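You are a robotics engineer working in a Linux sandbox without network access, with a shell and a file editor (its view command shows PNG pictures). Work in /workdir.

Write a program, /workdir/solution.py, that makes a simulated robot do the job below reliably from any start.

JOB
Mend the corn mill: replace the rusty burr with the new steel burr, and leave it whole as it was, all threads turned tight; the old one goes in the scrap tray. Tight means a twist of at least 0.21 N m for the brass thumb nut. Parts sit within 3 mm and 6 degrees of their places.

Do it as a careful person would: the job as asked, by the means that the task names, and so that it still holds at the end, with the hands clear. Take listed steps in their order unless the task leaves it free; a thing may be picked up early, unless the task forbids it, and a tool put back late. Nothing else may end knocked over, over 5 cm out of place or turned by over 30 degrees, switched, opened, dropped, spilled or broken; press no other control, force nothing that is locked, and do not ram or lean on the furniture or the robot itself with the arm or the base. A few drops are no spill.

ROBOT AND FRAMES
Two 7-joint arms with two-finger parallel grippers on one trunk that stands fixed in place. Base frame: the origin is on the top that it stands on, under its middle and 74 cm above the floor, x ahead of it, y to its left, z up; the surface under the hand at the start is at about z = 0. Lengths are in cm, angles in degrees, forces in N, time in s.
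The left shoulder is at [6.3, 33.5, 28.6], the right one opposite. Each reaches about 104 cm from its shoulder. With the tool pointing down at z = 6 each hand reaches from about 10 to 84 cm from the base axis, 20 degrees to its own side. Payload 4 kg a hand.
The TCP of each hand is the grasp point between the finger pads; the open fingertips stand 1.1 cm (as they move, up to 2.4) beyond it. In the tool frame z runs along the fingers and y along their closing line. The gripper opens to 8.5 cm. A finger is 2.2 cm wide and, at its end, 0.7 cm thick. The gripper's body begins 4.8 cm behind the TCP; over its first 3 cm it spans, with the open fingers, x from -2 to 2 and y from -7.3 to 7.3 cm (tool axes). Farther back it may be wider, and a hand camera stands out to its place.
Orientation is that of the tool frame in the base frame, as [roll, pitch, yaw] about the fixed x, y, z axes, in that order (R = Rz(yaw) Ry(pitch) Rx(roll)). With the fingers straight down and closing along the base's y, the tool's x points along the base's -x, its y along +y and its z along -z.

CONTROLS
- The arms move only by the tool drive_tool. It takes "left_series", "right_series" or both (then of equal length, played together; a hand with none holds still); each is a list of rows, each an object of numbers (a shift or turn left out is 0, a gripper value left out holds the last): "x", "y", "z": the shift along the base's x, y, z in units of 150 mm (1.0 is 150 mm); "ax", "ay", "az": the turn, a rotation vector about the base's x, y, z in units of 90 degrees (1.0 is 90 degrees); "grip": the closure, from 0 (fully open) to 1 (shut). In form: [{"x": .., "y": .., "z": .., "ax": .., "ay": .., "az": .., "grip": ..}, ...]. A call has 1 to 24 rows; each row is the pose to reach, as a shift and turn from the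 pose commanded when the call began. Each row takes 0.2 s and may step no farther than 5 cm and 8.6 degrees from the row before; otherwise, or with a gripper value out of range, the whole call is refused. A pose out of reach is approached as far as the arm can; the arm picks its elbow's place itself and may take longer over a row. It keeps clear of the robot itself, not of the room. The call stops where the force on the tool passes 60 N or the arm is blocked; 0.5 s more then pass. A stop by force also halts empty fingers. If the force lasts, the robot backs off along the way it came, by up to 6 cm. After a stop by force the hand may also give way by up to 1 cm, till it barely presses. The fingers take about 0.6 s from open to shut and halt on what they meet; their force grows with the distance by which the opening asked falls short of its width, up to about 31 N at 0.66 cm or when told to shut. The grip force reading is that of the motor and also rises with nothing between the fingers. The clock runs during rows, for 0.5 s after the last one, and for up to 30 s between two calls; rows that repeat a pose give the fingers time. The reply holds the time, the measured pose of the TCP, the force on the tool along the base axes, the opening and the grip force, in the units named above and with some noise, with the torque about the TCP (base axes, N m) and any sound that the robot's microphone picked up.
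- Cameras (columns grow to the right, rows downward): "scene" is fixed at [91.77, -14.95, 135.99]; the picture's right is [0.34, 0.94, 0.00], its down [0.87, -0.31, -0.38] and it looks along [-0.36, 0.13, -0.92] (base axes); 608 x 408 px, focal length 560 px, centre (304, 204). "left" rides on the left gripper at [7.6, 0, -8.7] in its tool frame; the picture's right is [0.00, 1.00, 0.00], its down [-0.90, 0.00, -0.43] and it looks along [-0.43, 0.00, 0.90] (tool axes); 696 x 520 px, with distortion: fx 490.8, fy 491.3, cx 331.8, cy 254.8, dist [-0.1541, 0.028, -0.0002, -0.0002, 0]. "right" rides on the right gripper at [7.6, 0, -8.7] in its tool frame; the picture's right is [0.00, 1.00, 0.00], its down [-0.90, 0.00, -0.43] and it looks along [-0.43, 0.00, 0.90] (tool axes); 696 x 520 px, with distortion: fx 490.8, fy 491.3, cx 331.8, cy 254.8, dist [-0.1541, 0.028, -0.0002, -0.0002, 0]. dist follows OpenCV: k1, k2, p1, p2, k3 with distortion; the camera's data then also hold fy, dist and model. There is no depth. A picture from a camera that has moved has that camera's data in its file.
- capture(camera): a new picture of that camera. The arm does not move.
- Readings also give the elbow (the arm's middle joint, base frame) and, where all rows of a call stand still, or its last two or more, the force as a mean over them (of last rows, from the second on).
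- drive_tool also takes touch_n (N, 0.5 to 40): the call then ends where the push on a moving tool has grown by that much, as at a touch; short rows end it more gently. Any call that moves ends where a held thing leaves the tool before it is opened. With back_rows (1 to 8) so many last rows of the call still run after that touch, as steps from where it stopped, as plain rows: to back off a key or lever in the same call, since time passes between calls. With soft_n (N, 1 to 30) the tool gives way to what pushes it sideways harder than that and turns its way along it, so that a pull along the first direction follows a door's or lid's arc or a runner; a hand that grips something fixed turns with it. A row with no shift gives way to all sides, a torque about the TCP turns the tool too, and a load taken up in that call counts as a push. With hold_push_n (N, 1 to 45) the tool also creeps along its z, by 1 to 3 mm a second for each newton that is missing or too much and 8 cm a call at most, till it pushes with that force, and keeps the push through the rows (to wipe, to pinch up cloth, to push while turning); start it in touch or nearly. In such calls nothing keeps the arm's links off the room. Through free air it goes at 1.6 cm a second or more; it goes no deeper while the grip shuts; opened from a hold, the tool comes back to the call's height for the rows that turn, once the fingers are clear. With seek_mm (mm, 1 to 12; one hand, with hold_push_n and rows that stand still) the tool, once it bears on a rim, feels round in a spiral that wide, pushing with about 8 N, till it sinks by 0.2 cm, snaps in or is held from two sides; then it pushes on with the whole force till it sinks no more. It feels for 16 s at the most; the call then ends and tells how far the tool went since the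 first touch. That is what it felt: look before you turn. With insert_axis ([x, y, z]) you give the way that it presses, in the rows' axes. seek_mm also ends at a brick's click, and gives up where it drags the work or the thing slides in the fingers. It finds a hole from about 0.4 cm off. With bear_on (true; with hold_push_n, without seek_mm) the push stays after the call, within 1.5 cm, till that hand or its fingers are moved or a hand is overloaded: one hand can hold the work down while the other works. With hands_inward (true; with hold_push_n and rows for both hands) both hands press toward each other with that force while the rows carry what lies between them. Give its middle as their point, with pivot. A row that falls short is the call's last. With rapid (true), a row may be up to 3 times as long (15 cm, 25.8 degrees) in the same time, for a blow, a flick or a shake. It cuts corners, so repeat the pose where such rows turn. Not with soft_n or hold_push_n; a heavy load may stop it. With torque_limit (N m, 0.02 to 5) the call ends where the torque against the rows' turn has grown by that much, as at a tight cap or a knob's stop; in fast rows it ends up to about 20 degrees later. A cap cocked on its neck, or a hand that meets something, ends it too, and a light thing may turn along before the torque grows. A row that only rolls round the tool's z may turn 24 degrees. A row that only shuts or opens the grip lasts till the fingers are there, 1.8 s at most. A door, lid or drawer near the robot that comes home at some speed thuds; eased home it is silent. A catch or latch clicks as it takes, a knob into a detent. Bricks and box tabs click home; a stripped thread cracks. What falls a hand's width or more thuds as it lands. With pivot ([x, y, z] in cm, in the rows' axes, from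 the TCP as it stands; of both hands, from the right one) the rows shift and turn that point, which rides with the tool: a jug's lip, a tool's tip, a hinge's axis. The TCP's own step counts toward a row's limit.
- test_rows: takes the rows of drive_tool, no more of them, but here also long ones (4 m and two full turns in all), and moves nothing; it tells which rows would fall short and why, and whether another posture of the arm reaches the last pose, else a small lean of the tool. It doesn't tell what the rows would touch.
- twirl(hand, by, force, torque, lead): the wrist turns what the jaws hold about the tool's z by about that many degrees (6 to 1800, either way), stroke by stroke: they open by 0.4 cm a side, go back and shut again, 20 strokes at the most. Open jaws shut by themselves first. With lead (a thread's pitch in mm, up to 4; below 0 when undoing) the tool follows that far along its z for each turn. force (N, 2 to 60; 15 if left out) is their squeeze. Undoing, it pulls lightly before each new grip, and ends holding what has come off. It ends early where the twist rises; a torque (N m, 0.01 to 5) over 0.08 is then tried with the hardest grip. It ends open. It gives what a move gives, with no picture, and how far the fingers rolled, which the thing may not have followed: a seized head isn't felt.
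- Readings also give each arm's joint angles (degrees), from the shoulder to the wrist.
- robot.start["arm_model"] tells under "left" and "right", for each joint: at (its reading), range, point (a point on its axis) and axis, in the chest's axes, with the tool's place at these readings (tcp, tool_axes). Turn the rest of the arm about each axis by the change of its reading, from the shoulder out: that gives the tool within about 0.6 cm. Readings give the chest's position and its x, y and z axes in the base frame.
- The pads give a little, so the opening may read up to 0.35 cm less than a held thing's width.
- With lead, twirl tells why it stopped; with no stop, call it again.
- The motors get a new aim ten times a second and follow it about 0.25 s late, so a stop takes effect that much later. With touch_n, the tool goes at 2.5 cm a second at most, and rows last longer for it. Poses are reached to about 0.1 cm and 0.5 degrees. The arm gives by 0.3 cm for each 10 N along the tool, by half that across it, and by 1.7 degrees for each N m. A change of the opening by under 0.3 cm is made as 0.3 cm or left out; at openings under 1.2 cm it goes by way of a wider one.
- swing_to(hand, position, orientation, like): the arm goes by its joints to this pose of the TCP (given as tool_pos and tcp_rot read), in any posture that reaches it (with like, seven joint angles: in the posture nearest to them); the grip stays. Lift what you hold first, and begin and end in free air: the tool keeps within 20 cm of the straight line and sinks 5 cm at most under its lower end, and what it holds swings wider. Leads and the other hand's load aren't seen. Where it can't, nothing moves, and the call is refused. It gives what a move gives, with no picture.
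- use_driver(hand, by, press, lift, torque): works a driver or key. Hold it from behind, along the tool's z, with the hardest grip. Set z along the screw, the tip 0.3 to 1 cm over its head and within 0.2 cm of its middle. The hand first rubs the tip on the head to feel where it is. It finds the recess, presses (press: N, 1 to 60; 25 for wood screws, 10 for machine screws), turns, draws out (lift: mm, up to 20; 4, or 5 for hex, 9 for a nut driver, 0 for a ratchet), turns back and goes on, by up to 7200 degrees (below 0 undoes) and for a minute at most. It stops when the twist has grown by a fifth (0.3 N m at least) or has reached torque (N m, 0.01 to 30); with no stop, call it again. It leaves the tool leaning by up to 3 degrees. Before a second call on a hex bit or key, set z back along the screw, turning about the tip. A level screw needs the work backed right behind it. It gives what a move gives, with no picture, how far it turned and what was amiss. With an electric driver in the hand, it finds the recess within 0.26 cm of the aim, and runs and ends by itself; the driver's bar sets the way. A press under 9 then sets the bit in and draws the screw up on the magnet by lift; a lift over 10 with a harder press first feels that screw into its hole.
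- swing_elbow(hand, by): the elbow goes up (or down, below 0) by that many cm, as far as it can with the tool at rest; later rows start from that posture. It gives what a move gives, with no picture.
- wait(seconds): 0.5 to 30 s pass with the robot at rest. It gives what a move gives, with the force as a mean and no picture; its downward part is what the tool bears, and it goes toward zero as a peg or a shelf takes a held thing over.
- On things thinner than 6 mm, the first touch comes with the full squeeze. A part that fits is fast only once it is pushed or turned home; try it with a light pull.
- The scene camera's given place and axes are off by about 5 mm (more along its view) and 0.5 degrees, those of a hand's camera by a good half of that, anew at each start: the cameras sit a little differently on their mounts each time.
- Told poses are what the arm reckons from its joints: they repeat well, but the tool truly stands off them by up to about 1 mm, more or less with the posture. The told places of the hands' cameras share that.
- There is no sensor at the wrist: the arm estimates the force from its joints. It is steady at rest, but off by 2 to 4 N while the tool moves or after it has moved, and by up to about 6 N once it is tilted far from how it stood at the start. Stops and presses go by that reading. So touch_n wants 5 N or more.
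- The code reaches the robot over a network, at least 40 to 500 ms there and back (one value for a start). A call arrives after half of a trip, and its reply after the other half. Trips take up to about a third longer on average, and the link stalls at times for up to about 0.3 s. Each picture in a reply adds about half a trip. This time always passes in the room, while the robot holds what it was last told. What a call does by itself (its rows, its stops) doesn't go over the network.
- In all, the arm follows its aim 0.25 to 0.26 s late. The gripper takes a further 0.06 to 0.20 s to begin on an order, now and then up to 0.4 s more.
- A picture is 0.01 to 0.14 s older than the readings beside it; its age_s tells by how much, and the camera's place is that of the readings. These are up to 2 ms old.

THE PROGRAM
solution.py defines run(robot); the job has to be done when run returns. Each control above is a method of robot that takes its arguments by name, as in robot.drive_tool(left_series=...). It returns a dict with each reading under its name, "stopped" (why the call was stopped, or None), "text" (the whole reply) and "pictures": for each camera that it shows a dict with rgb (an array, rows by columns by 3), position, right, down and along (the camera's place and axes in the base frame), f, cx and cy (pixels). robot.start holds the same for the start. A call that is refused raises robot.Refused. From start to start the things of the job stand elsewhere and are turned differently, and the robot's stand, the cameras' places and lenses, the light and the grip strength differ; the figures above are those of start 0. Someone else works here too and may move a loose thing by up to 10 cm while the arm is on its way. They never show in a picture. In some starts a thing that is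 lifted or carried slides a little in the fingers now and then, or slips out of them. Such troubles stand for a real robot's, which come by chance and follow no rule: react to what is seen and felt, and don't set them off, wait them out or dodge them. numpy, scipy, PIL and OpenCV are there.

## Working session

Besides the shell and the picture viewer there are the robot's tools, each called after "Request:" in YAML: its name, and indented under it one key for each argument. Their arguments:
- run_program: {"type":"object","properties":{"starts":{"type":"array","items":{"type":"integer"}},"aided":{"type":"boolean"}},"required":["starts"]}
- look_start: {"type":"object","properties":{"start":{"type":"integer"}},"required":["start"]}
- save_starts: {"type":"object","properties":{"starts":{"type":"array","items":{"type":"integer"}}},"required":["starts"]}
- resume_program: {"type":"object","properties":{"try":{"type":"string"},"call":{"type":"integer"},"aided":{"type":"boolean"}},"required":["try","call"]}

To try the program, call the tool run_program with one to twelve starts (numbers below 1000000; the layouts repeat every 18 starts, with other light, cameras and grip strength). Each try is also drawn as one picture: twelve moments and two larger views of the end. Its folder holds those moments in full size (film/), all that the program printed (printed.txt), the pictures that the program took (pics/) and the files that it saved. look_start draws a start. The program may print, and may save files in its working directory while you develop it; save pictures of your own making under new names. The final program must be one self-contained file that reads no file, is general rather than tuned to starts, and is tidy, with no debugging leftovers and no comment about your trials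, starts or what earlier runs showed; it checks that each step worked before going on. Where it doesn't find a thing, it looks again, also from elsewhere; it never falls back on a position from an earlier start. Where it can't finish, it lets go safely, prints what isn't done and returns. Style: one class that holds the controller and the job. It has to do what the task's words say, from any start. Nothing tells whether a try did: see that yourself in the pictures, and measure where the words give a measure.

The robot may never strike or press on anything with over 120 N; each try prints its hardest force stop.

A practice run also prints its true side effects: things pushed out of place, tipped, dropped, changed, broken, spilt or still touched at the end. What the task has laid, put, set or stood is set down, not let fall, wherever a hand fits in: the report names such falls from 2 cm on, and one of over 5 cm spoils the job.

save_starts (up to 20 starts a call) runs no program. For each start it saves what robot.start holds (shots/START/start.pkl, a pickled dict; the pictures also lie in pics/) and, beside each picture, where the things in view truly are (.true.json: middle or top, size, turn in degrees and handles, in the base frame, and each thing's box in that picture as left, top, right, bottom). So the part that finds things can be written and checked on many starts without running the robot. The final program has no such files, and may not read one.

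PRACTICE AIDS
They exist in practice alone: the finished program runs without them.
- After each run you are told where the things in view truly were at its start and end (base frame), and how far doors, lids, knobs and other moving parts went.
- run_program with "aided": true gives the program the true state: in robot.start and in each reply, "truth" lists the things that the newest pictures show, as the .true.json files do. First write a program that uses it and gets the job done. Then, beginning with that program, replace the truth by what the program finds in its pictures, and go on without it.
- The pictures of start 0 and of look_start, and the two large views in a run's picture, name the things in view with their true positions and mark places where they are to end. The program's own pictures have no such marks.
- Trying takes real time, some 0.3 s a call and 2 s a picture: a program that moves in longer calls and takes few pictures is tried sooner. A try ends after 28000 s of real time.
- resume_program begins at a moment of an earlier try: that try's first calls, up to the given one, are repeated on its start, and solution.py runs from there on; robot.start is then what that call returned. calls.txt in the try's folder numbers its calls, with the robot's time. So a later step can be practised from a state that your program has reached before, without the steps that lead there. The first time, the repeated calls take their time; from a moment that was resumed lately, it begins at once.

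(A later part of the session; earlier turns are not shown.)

View /workdir/runs/010_start10/film.png

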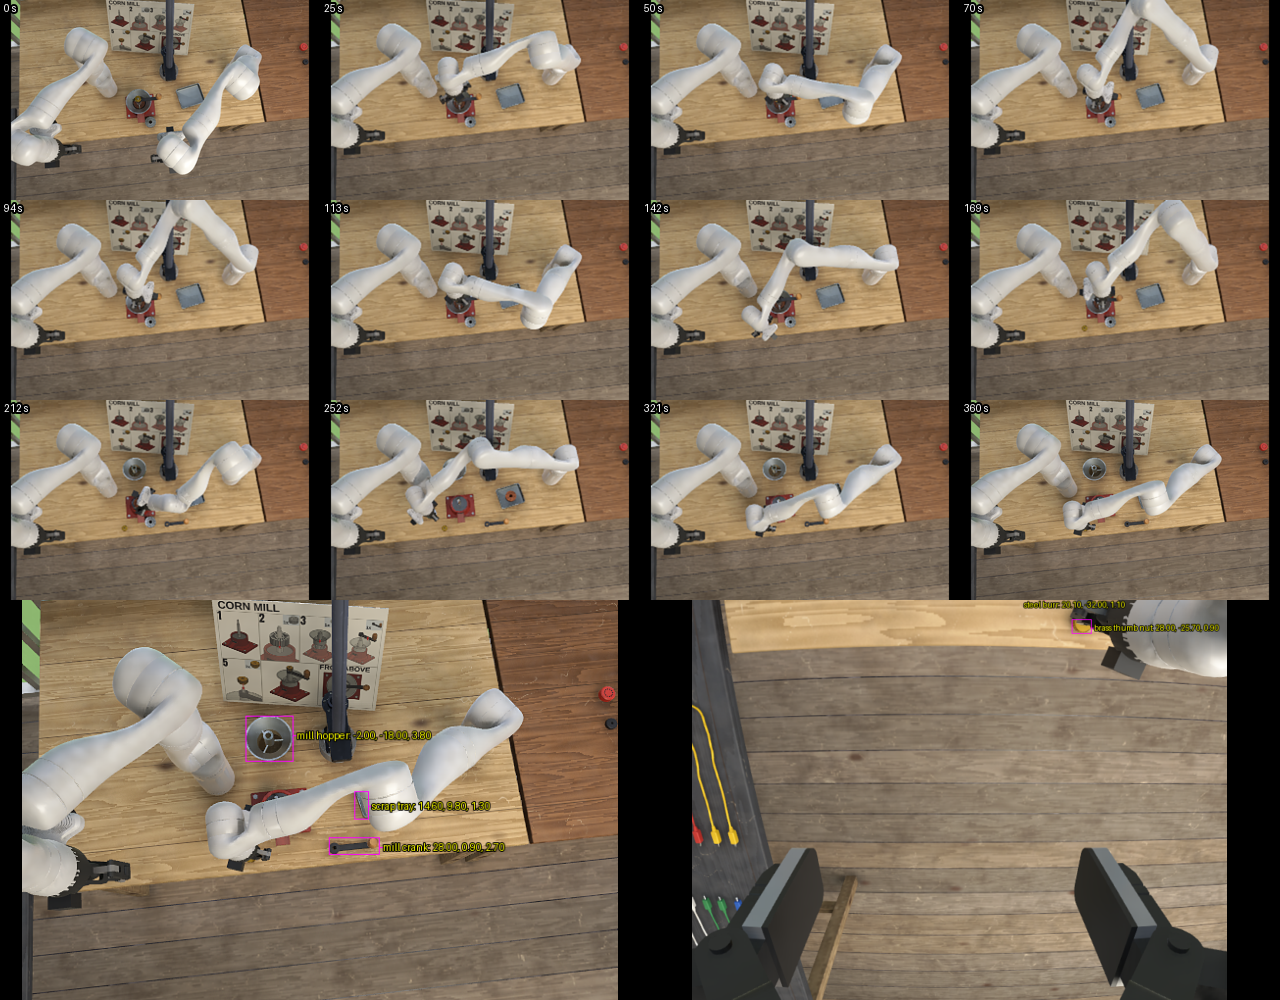

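```bash
cd /workdir && cat src/b_job.py
```

```text
def plausible(fit):
    return fit.edges > 0.38 and fit.colours > 0.4


# ---------------------------------------------------------------- the hand, the parts and the room they need
# A post is [x, y, top, radius]; a ball is [x, y, z, radius].

SIDES = {'left': 1, 'right': -1}
SPINDLE_TOP, THREAD_START, LEAD = 17.4, 16.3, 0.125
TRAY_FLOOR, PLATE_TOP = 0.4, 0.7
TWIST = 0.35
ROBOT_POSTS = np.array([[6, 33, 99, 7], [6, -33, 99, 7], [-1, 0, 99, 4], [2, 0, 15, 7]], float)
BURR_POSTS = [(0, 0, 2.2, 2.8)]
POSTS = {
    'nut': [(0, 0, 1.8, 1.6)],
    'crank': [(0, 0, 1.6, 1.4), *((x, 0, 1, 1) for x in (2.5, 4.2, 6, 7.7)), (10, 0, 5.4, 1.4)],
    'hopper': [(0, 0, 5.85, 6.2), (0, 0, 7.7, 1.4)],
    'steel burr': BURR_POSTS,
    'rusty burr': BURR_POSTS,
    'tray': [(x, y, 2.5, 2.7) for x in (-4.3, -1.4, 1.4, 4.3) for y in (-3.3, 0, 3.3)],
    'mill': [(0, 0, 7, 5), (0, 0, SPINDLE_TOP, 0.8), (0, -6, 5, 2.2), (0, -8, 4.2, 2),
             *((x, y, 1.3, 1.9) for x in np.linspace(-5.9, 5.9, 6) for y in np.linspace(-4.4, 4.4, 5))],
    'leaflet': [(x, y + 1.5, min(26.5, 2 * y + 4), 1.8) for x in np.arange(-20, 21, 2.5) for y in np.arange(0, 17, 2.5)],
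}


def part(seat, width, opening, height, sides, back=0.0, lean=0.0, spin=0.0):
    """A part's seat on the spindle, and its grasp: the TCP's height over its underside and distance behind
    its bore, the azimuths at which the pads lie flat on it, and how far it may spin in them."""
    return SimpleNamespace(seat=seat, width=width, opening=opening, height=height, sides=np.array(sides, float),
                           back=back, lean=lean, spin=spin)


# The spindle stands far above a seated burr, so the hand takes that from aslant.
BURR = part(6.2, 5.55, 6.6, 3.05, range(10, 360, 20), back=0.4, lean=33, spin=9)
BURR_FROM_ABOVE = part(6.2, 5.55, 6.6, 2.4, range(10, 360, 20), spin=9)
PARTS = {
    'nut': part(15.6, 3.0, 4.3, 2.9, range(0, 360, 15)),
    'crank': part(14.0, 1.6, 3.2, 2.5, [180], back=2.8, spin=5),
    'hopper': part(6.2, 2.45, 4.0, 7.8, [a + b for a in range(0, 360, 60) for b in (-7.5, 7.5)], spin=20),
    'steel burr': BURR,
    'rusty burr': BURR,
}


def pose_of(p, azimuth, lean=0.0):
    return np.array([*p, azimuth, lean, 0.0])


def raised(pose, height, spin=0.0):
    return pose + [0, 0, height, spin, 0, 0]


def tool_axes(pose):
    return Rotation.from_euler('xyz', [180 + pose[5], -pose[4], pose[3]], degrees=True).as_matrix()


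def hand_at(pose):
    return SimpleNamespace(p=pose[:3], R=tool_axes(pose))


def grasp_of(grip, at, azimuth):
    return pose_of(at.p - grip.back * unit(azimuth) + grip.height * UP, azimuth, grip.lean)


def grasps(grip, at):
    return [grasp_of(grip, at, azimuth) for azimuth in at.yaw + grip.sides]


def in_steps(start, stops, step=4.5, spin=8.0):
    """Poses from a start through some stops, at most a step and a spin apart."""
    poses = []
    for stop in stops:
        size = max(np.linalg.norm((stop - start)[:3]) / step, np.linalg.norm((stop - start)[3:]) / spin)
        poses += list(np.linspace(start, stop, int(size * 0.9999) + 2)[1:])
        start = stop
    return poses


def hand_balls(opening):
    y = opening / 2
    finger = np.array([(0, y + 0.2, 1.0, 1.1), (0, y + 0.7, -0.6, 1.4), (0, y + 1.6, -2.6, 1.8), (0, y / 2 + 3.4, -5.5, 2),
                       (0, 3, -7, 2.3), (6, 2.4, -15.3, 2.7)])
    return np.vstack([finger, finger * [1, -1, 1, 1], (0, 0, -7, 2.3), (0, 0, -12, 4.2), (-4.3, 0, -10, 2.8),
                      (8.1, 0, -9.8, 2.7), (0, 0, -18, 4.8), (0, 0, -24, 4.8), (0, 0, -31, 5.5)])


def beside(points, posts):
    """The level distance of each point from each post."""
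    return np.hypot(points[..., None, 0] - posts[:, 0], points[..., None, 1] - posts[:, 1]) - posts[:, 3]


def clearance(balls, posts):
    aside, above = beside(balls, posts), balls[:, None, 2] - posts[:, 2]
    distance = np.where((aside > 0) & (above > 0), np.hypot(aside, above), np.maximum(aside, above))
    return (distance - balls[:, None, 3]).min()


def excess(value, scale):
    return (np.maximum(value, 0) / scale) ** 2


def strain(shoulder, pose):
    """How awkward a pose is for an arm with its elbow up: cramped, stretched, or the wrist near a limit or straight."""
    fingers = tool_axes(pose)[:, 2]
    wrist = pose[:3] - 31 * fingers - shoulder
    reach, out = np.linalg.norm(wrist), unit(bearing(wrist))
    pitch = np.arcsin(wrist[2] / reach) - np.arccos(np.clip((reach ** 2 + 31.4 ** 2 - 42.1 ** 2) / (62.8 * reach), -1, 1))
    bend = np.degrees(np.arccos(np.clip(fingers @ (out * np.cos(pitch) + UP * np.sin(pitch)), -1, 1)))
    backward = np.degrees(np.arcsin(np.clip(fingers @ (UP * np.cos(pitch) - out * np.sin(pitch)), -1, 1)))
    return (excess(33 - reach, 3) + excess(reach - 64, 4) + excess(bend - 90, 10) + excess(28 - bend, 6)
            + excess(backward + 10, 10) + excess(abs(pose[3] - bearing(wrist)) - 110, 40))


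class MillMender:
    """The controller and the job. A step that goes wrong raises RuntimeError and is tried again."""

    def __init__(self, robot):
        self.robot, self.reply = robot, robot.start
        self.hand = self.shoulder = self.aim = None
        self.mount = np.zeros(6)            # the hand camera's offset from its told place
        self.first_sight = None             # the view in which the mill was found, and its place in that view
        self.at, self.mislaid = {}, set()   # where things stand, and which have to be looked for first
        self.spots = {}                     # where parts are laid aside
        self.held = self.hold = None        # the held part's name, and its place in the tool frame
        self.table = None                   # a map of the distance to the end of the bare top
        self.stroke = None                  # the azimuths between which the hand can turn over the spindle
        self.run_down = 0.0                 # how far the nut has been turned on

    # ------------------------------------------------------------ moving

    def call(self, control, **arguments):
        reply = getattr(self.robot, control)(**arguments)
        if 't' in reply:
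            self.reply = reply
        return reply

    def read(self, name):
        return self.reply[f'{self.hand}_{name}']

    def measured(self):
        roll, pitch, yaw = self.read('tcp_rot')
        return np.array([*self.read('tool_pos'), self.aim[3] + wrap(yaw - self.aim[3]), -pitch, wrap(roll - 180)])

    def outward(self, p):
        return bearing(p[:3] - self.shoulder)

    def series(self, poses, opening=None):
        """The rows that lead from the aim through some poses."""
        rows, last = [], np.zeros(3)
        grip = {} if opening is None else {'grip': float(np.clip(1 - opening / 8.53, 0, 1))}
        for pose in poses:
            spin = Rotation.from_matrix(tool_axes(pose) @ tool_axes(self.aim).T).as_rotvec(degrees=True)
            long_way = spin * (1 - 360 / max(np.linalg.norm(spin), 1e-9))
            last = spin if np.linalg.norm(spin - last) < np.linalg.norm(long_way - last) else long_way
            values = np.r_[(pose - self.aim)[:3] / 15, last / 90].round(7).tolist()
            rows.append(dict(zip(('x', 'y', 'z', 'ax', 'ay', 'az'), values), **grip))
        return {f'{self.hand}_series': rows}

    def move(self, *stops, step=4.5, spin=8.0, opening=None, **feel):
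        """Move through some stops. Returns False at a touch that was felt for; any other halt is a trouble."""
        poses = in_steps(self.aim, stops, step, spin)
        while poses:
            count = min(24, len(poses))
            while count > 1 and abs(poses[count - 1][3] - self.aim[3]) > 110 and np.any(poses[count - 1][4:] != self.aim[4:]):
                count -= 1
            stopped = self.call('drive_tool', **self.series(poses[:count], opening), **feel)['stopped']
            self.aim, poses = poses[count - 1], poses[count:]
            off = self.measured() - self.aim
            short = 'hold_push_n' in feel or np.linalg.norm(off[:3]) > 0.7 or np.linalg.norm(off[3:]) > 5
            if stopped or short:
                self.aim = self.measured()
            self.check_hold()
            if (stopped or short) and not feel:
                raise RuntimeError(stopped or 'the arm fell short')
            if stopped or short:
                return False
        return True

    def jaws(self, opening):
        self.call('drive_tool', **self.series([self.aim], opening))
        return self.read('gripper_width')

    def reachable(self, stops):
        poses = in_steps(self.aim, stops, 200, 60)
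        return len(poses) <= 24 and f'{self.hand} hand would fall short' not in self.call('test_rows', **self.series(poses))

    def use(self, hand):
        """Work with one hand, lifted clear; the other waits high up at its own side."""
        shifts = {}
        for name, side in SIDES.items():
            p = np.array(self.reply[f'{name}_tool_pos'])
            shifts[name] = max(46 - p[2], 0) * UP if name == hand else [36, 46 * side, 52] - p
        count = int(max(map(np.linalg.norm, shifts.values())) / 4.8) + 1
        self.call('drive_tool', **{f'{name}_series': [dict(zip('xyz', (shift * (k + 1) / count / 15).tolist()))
                                                      for k in range(count)] for name, shift in shifts.items()})
        self.hand, self.shoulder = hand, np.array([6.3, 33.5 * SIDES[hand], 28.6])
        self.take_bearings()

    def take_bearings(self):
        """Aim where the hand is, with its azimuth counted from the arm's outward direction."""
        self.aim = pose_of(self.shoulder, self.outward(np.array(self.read('tool_pos'))))
        self.aim = self.measured()

    def swing_over(self, p):
        """Swing into a plain posture, with the camera looking straight down on a place."""
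        azimuth = float(self.outward(p))
        self.call('swing_to', hand=self.hand, position=[float(p[0]), float(p[1]), 46.0], orientation=[180, -25, azimuth],
                  like=[-SIDES[self.hand] * azimuth, 15, 0, 80, 0, 70, 0])
        self.take_bearings()
        self.check_hold()

    def regroup(self):
        """Rise clear of everything and swing over the middle of the work."""
        mill = self.at['mill']
        if self.aim[2] < 40:
            nearer = np.array([*(0.75 * self.aim[:2] + 0.25 * mill.p[:2]), 41, *self.aim[3:]])
            self.move(*self.route([nearer], self.read('gripper_width')))
        self.swing_over(mill.p + 8 * unit(mill.yaw))

    # ------------------------------------------------------------ planning

    def posts(self, site=None):
        """What stands in the way, leaving out the things at the site that is being worked on."""
        return np.vstack([ROBOT_POSTS] + [spread_out(POSTS[name], at) for name, at in self.at.items()
                                          if site is None or np.linalg.norm((at.p - site)[:2]) > 1.5])

    def route(self, stops, opening):
        """A way through some stops that arches over whatever stands in between."""
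        body, posts = hand_balls(opening), self.posts()
        posts = posts[posts[:, 2] < 40]
        if self.held:
            body = np.vstack([body, spread_out([(x, y, r, r) for x, y, _, r in POSTS[self.held]], self.hold)])
        way, corners = [self.aim], [0]
        for stop in stops:
            way += in_steps(way[-1], [stop], 1.5)
            corners.append(len(way) - 1)
        way = np.array(way)
        for pose in way:
            balls = spread_out(body, hand_at(pose))
            room = balls[:, 3:] + 1.3
            pose[2] += np.where(beside(balls, posts) < room, posts[:, 2] + room - balls[:, 2:3], 0).max(initial=0)
        peaks = [0]
        while peaks[-1] < len(way) - 1:
            rises = way[peaks[-1] + 1:, 2] - way[peaks[-1], 2]
            slopes = rises / np.arange(1, len(rises) + 1)
            peaks.append(peaks[-1] + 1 + np.flatnonzero(slopes > slopes.max() - 1e-6)[-1])
        way[:, 2] = np.interp(np.arange(len(way)), peaks, way[peaks, 2])
        way = [self.aim, *way[sorted({*peaks, *corners})], stops[-1]]
        return [a for a, b in zip(way[1:-1], way) if np.abs(a - b).max() > 0.05 and np.abs(a - way[-1]).max() > 0.05] + way[-1:]

    def way_over(self, pose, height, opening):
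        """The easiest way to a height over a pose from which the arm can go down to it, or None."""
        end = raised(pose, height)
        halfway = (self.aim + end) / 2 * [1, 1, 1, 1, 0, 0]
        over_mill = pose_of(self.at['mill'].p + 30 * UP, halfway[3])
        ways = [self.route(stops, opening) for stops in ([end], [halfway, end], [over_mill, end])]
        ways.sort(key=lambda way: sum(1 + min(strain(self.shoulder, a), 20) for a in in_steps(self.aim, way)))
        return next((way for way in ways if self.reachable(way + [pose])), None)

    def ranked(self, poses, opening, posts):
        """Costs and poses, the easiest and roomiest first, wound either way round; those that don't fit are left out."""
        body, rated = hand_balls(opening), []
        for pose in poses:
            room, out = clearance(spread_out(body, hand_at(pose)), posts), self.outward(pose)
            for azimuth in out + wrap(pose[3] - out) + np.array([0, -360, 360]):
                wound = raised(pose, 0, azimuth - pose[3])
                if room > -0.7 and abs(azimuth - out) < 200 and abs(azimuth - self.aim[3]) < 350:
                    cost = strain(self.shoulder, wound) + strain(self.shoulder, raised(wound, 8)) + excess(2 - room, 0.6)
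                    rated.append((cost, wound))
        return sorted(rated, key=lambda entry: entry[0] + abs(entry[1][3] - self.aim[3]) / 150)

    def travel(self, poses, height=0.0, site=None, opening=None):
        """Go to a height over the handiest of some poses, and return that pose."""
        width = opening or self.read('gripper_width')
        if abs(self.read('joint angles')[4]) > 105:
            self.regroup()
        elif self.read('elbow')[2] < 42:
            self.call('swing_elbow', hand=self.hand, by=8)
        for first_try in (True, False):
            for _, pose in self.ranked(poses, width, self.posts(site))[:10]:
                way = self.way_over(pose, height, width)
                if way:
                    self.move(*way, opening=opening)
                    return pose
            if first_try:
                self.regroup()
        raise RuntimeError('the arm finds no way there')

    def map_table(self, views):
        """Map the top round the mill, a cell to a cm: how far it is from each cell to where no wood was seen."""
        cells = np.dstack([*np.meshgrid(np.arange(-45, 46), np.arange(-45, 46)), np.zeros((91, 91))]) + self.at['mill'].p
        wood = np.any([labels_at(view, project(view, cells)) & WOOD for view in views], axis=0).astype(np.uint8)
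        wood = cv2.morphologyEx(cv2.medianBlur(wood, 3), cv2.MORPH_CLOSE, np.ones((4, 4), np.uint8), borderValue=0)
        self.table = SimpleNamespace(cells=cells, room=cv2.distanceTransform(wood, cv2.DIST_L2, 5))
< truncated lines 299-450 >
..., height), opening=grip.opening)
        self.move(raised(grasp, 2))
        if not self.move(grasp, step=1.0, touch_n=10) and self.aim[2] > grasp[2] + 0.3:
            raise RuntimeError(f'the fingers met something at the {name}')

    def pinch(self, name):
        if abs(self.jaws(0) - PARTS[name].width) > 0.3:
            raise RuntimeError(f'the fingers did not close on the {name}')

    def lift(self):
        at = self.held_at()
        self.move(raised(self.aim, max(SPINDLE_TOP + 1.5 - at.p[2], 0) if self.on_spindle(at) else 3), step=1.5)

    def take(self, name, grip=None):
        if self.held == name:
            return
        grip = grip or PARTS[name]
        self.reach_for(name, grip, grasps(grip, self.where(name)))
        self.pinch(name)
        self.hold_as(self.at[name])
        self.hold.p[1], self.held = 0.0, name
        if not self.gauge():
            self.held = None
            raise RuntimeError(f'the {name} does not sit right in the fingers')
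        del self.at[name]
        self.lift()

    def carry(self, p, yaws, height):
        """Bring the held part to a height over a place, turned as suits the arm best; returns its yaw."""
        pose = self.travel([self.holding(p, yaw) for yaw in yaws], height, p)
        return bearing((tool_axes(pose) @ self.hold.R)[:, 0])

    def lower(self, floor):
        """Let the held part down till it is borne; tells whether that was at the height expected."""
        for _ in range(3):
            before = self.held_at().p[2]
            self.move(raised(self.aim, floor - 0.4 - before), step=0.6, touch_n=7)
            if self.held_at().p[2] < floor + 0.3:
                return True
            if self.held_at().p[2] > before - 0.2:
                break
        return False

    def let_go(self, p):
        """Open on a part that stands at a place, draw back and see that it has stayed."""
        name, self.held = self.held, None
        self.at[name] = placing(p, self.held_at().yaw)
        self.jaws(PARTS[name].opening)
        self.move(raised(self.aim, 7))
        return self.confirm(name, 1.5)

    def set_down(self, p, yaw):
        self.gauge()
        self.move(self.holding(p + 3 * UP, yaw))
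        if not self.lower(p[2]):
            return False
        self.let_go(p)
        return True

    def ease_on(self, seat, yaw):
        """Slide the held part down the spindle, feeling for the bore and then for the flats where it sticks."""
        def home():
            return self.lower(seat) and (not self.gauge() or self.held_at().p[2] < seat + 0.5)

        if home():
            return True
        self.move(self.aim, self.aim, self.aim, hold_push_n=10, seek_mm=2.5, insert_axis=[0, 0, -1])
        if home():
            return True
        for spin in (7, -7, 14, -14, 21, -21) if self.held in ('steel burr', 'crank') else ():
            p = self.held_at().p + 0.3 * UP
            self.move(raised(self.aim, 0.3), self.holding(p, yaw + spin))
            if home():
                return True
        return False

    # ------------------------------------------------------------ the job

    def outlooks(self):
        """Views of the top, each with the place and the reach to search: the scene camera's first, then the hands'."""
        ahead = placing((45, 0, 0))
        yield view_of(self.robot.start['pictures']['scene']), ahead, 55
        for hand in SIDES:
            self.use(hand)
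        yield self.look_at_scene(), ahead, 55
        for hand, side in SIDES.items():
            self.use(hand)
            for azimuth in (-20, 25, 65):
                p = self.shoulder * [1, 1, 0] + 48 * unit(-side * azimuth)
                self.swing_over(p)
                yield self.look(), placing(p), 35

    def find_mill(self):
        """Find the mill and the leaflet, and choose the arm that reaches the one without passing over the other."""
        for view, guess, reach in self.outlooks():
            if self.sight('mill', view, guess, reach):
                break
        else:
            raise RuntimeError('the mill is nowhere to be seen')
        mill = self.at['mill']
        self.first_sight = view, mill.p
        self.sight('leaflet', view, mill, 55)

        def hindrance(hand):
            arm = np.linspace([6.3, 33.5 * SIDES[hand], 0], mill.p, 20)
            blocked = 'leaflet' in self.at and beside(arm, spread_out(POSTS['leaflet'], self.at['leaflet'])).min() < 3
            return abs(np.linalg.norm(arm[0] - mill.p) - 50) + 20 * blocked

        self.use(min(SIDES, key=hindrance))

    def measure_mill(self):
        """Measure the mill from several sides, which also tells how the hand's camera really sits, and take stock."""
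        self.mount, rough = np.zeros(6), self.at['mill']
        self.regroup()
        views = [self.look()]
        if not self.sight('mill', views[0], rough, 5):
            raise RuntimeError('the hand does not see the mill')
        if not self.sight('leaflet', views[0], self.at.get('leaflet', rough), 8 if 'leaflet' in self.at else 55):
            self.sight('leaflet', self.look_at_scene(), rough, 55)
        mill = self.at['mill']
        over = pose_of(mill.p + 27 * UP, self.outward(mill.p))
        self.move(over)
        low = raised(over, PARTS['nut'].seat + PARTS['nut'].height - 27)
        spans = [next((a for a in way * np.array([150, 125, 100, 75]) if self.reachable([low, raised(low, 0, a)])), way * 50)
                 for way in (-1, 1)]
        self.stroke = over[3] + np.array(spans)
        for height, spin in ((0, spans[1] * 2 / 3), (0, 0), (-3, spans[0] / 2), (-3, spans[0])):
            self.move(raised(over, height, spin))
            views.append(self.look())
        fit = refine(views, SHAPES['mill'], mill, [0.5, 0.5, 0.1, 0, 0, 2], mount_doubt=[0.25] * 6,
                     reaches=(14, 12, 10, 8, 6, 4, 3, 2, 2))
        if not plausible(fit):
            raise RuntimeError('the views of the mill do not agree')
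        self.mount, self.at['mill'] = fit.x[6:], placing(fit.p * [1, 1, 0], fit.yaw)
        mill, views = self.at['mill'], [remounted(view, self.mount) for view in views]
        first_view, first_place = self.first_sight
        first_view = remounted(first_view, np.pad((mill.p - first_place) @ first_view.R, (0, 3)))
        for name in ('nut', 'crank', 'hopper', 'rusty burr'):
            self.at[name] = placing(mill.p + PARTS[name].seat * UP, mill.yaw)
        for name in ('tray', 'steel burr'):
            if not any(self.sight(name, view, mill, 45) for view in (views[0], first_view)):
                self.mislaid.add(name)
        self.map_table(views)

    def make_room(self):
        for name in ('tray', 'steel burr'):
            self.where(name)
        self.spots = {}
        for name in ('hopper', 'crank', 'nut'):
            self.choose_spot(name)

    def reach_for_nut(self, azimuth):
        grip = PARTS['nut']
        self.reach_for('nut', grip, [grasp_of(grip, self.where('nut'), azimuth)])

    def turn_nut(self, start, end, **feel):
        """One stroke of the wrist that follows the thread; the fingers first go back to its start."""
        level = pose_of([*self.at['mill'].p[:2], self.aim[2]], self.aim[3])
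        if abs(self.aim[3] - start) > 5:
            self.jaws(3.9)
        if np.any(level != self.aim):
            self.move(level)
        if abs(self.aim[3] - start) > 5:
            self.move(raised(level, 0, start - level[3]), spin=23.5)
        self.pinch('nut')
        return self.move(raised(self.aim, LEAD * (end - start) / 360, end - start), spin=20, **feel)

    def undo_nut(self):
        """Turn the nut up its thread till a light pull lifts it off."""
        if self.held or not self.on_spindle(self.where('nut')):
            return
        grip = PARTS['nut']
        self.reach_for_nut(self.stroke[0])
        while self.aim[2] - grip.height < THREAD_START + 0.7:
            self.turn_nut(*self.stroke)
            level = self.aim
            if level[2] - grip.height > THREAD_START + 0.08:
                if self.move(raised(level, 0.7), step=0.25, touch_n=7):
                    self.hold_as(placing(self.aim[:3] - grip.height * UP))
                    self.held = 'nut'
                    del self.at['nut']
                    self.lift()
                    return
                self.move(level)
        raise RuntimeError('the nut does not come off')

    def lay_aside(self, name, grip=None):
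        if name not in self.spots:
            self.choose_spot(name)
        spot = self.spots[name]
        if not self.held and np.linalg.norm(self.where(name).p - spot.p) < 1.5:
            return
        self.take(name, grip)
        yaw = self.carry(spot.p, [spot.yaw] if name == 'crank' else range(0, 360, 15), 3.5)
        if not self.set_down(spot.p, yaw):
            self.table.room[np.linalg.norm(self.table.cells - spot.p, axis=2) < 5 + POSTS[name][0][3]] = 0
            del self.spots[name]
            raise RuntimeError(f'something lies where the {name} was to go')

    def scrap(self):
        """Lay the rusty burr in the middle of the tray."""
        name = 'rusty burr'
        self.where('tray')
        if not self.held and self.floor_under(self.where(name).p) == TRAY_FLOOR:
            return
        self.take(name)
        yaw = self.carry(self.at['tray'].p + TRAY_FLOOR * UP, range(0, 360, 10), 8)
        self.move(self.holding(self.confirm('tray', 2).p + 3.9 * UP, yaw))
        if not self.set_down(self.confirm('tray', 2).p + TRAY_FLOOR * UP, yaw):
            raise RuntimeError('the burr did not reach the floor of the tray')
        if self.floor_under(self.at[name].p) != TRAY_FLOOR:
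            raise RuntimeError('the burr is not in the tray')

    def seated(self, name, seat):
        at = self.where(name)
        askew = abs(wrap(at.yaw - self.at['mill'].yaw)) if name == 'crank' else 0
        return self.on_spindle(at) and at.p[2] < seat + 0.35 and askew < 15

    def cramped(self, name):
        """Whether the burr lies where the slanting hand can't well get at it."""
        at = self.at[name]
        options = self.ranked(grasps(BURR, at), BURR.opening + 1, self.posts(at.p))
        return not self.on_spindle(at) and min((cost for cost, _ in options), default=99) > 8

    def install(self, name):
        """Put a part on the spindle, turned as it was; the nut comes to rest on the start of its thread."""
        mill, period = self.at['mill'], SHAPES[name].period
        seat = THREAD_START if name == 'nut' else PARTS[name].seat
        if not self.held and self.seated(name, seat):
            return
        if not self.held and name == 'steel burr' and self.cramped(name):
            self.lay_aside(name, BURR_FROM_ABOVE)
        if self.held and abs(self.holding(mill.p, 0)[4]) < PARTS[name].lean / 2:
            self.lay_aside(name)
        self.take(name)
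        yaw = self.carry(mill.p + seat * UP, mill.yaw + np.arange(0, 360, period or 15), SPINDLE_TOP + 1.5 - seat)
        for height in (0.9, 0.5):
            self.gauge()
            self.move(self.holding(mill.p + (SPINDLE_TOP + height) * UP, yaw), step=1.0)
        if not self.ease_on(seat, yaw):
            raise RuntimeError(f'the {name} does not go down the spindle')
        self.let_go(mill.p + seat * UP)
        self.spots.pop(name, None)
        if not self.seated(name, seat):
            raise RuntimeError(f'the {name} does not sit on its seat')

    def run_nut_down(self):
        """Turn the nut on in long strokes, stopping well short of its seat."""
        span = self.stroke[1] - self.stroke[0]
        self.install('nut')
        self.reach_for_nut(self.stroke[1])
        while self.run_down + span < 360 * (THREAD_START - PARTS['nut'].seat - 0.05) / LEAD:
            self.run_down += span
            if not self.turn_nut(*self.stroke[::-1], torque_limit=0.45):
                break
        self.at['nut'] = placing(self.aim[:3] - PARTS['nut'].height * UP)
        self.jaws(PARTS['nut'].opening)
        self.move(raised(self.aim, 7))

    def tighten_nut(self):
        """Twirl the nut till it bears the twist twice over."""
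        self.reach_for_nut(self.stroke @ [0.3, 0.7])
        tight = 0
        for _ in range(7):
            reply = self.call('twirl', hand=self.hand, by=720, force=20, torque=TWIST, lead=10 * LEAD)
            self.take_bearings()
            tight = tight + 1 if 'torque asked' in (reply['stopped'] or '') else 0
            if tight == 2:
                break
        self.move(raised(self.aim, 7))
        if tight < 2 or self.confirm('nut', 1).p[2] > PARTS['nut'].seat:
            raise RuntimeError('the nut is not tight on its seat')

    def inspect(self):
        """See that the old burr is still in the tray and the mill whole, and end with the hand high up."""
        self.mislaid.add('tray')
        self.where('tray')
        self.confirm('rusty burr', 11)
        self.scrap()
        mill = self.at['mill']
        if not plausible(refine([self.look_down_on(mill.p + 4 * UP)], SHAPES['mill'], mill, [0.2, 0.2, 0.1, 0, 0, 2])):
            raise RuntimeError('the mill does not look whole')

    def recover(self):
        """Get the hand, with the part that it holds, clear of the work."""
        if self.held:
            self.lift()
        elif self.hand and self.aim[2] < 26:
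            self.jaws(self.read('gripper_width') + 1)
            self.move(raised(self.aim, 7))

    def give_up(self):
        """Set down what is held, and draw back."""
        if self.held:
            self.attempt(self.lay_aside, self.held)
        if self.hand:
            self.attempt(self.recover)

    def attempt(self, step, *arguments):
        for count in range(8):
            try:
                if count:
                    self.recover()
                step(*arguments)
                return True
            except (RuntimeError, self.robot.Refused) as trouble:
                print(f'Trouble: {trouble}')
        return False

    def run(self):
        steps = [('find the mill', self.find_mill), ('measure the mill', self.measure_mill),
                 ('find room for the parts', self.make_room), ('undo the nut', self.undo_nut),
                 *((f'take the {name} off', self.lay_aside, name) for name in ('nut', 'crank', 'hopper')),
                 ('put the rusty burr in the tray', self.scrap),
                 *((f'fit the {name}', self.install, name) for name in ('steel burr', 'hopper', 'crank')),
                 ('screw the nut on', self.run_nut_down), ('tighten the nut', self.tighten_nut),
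                 ('check the work', self.inspect)]
        for index, (_, *step) in enumerate(steps):
            if not self.attempt(*step):
                self.give_up()
                print('Not done: ' + ', '.join(title for title, *_ in steps[index:]) + '.')
                return
        print('The mill is mended.')


def run(robot):
    MillMender(robot).run()
```

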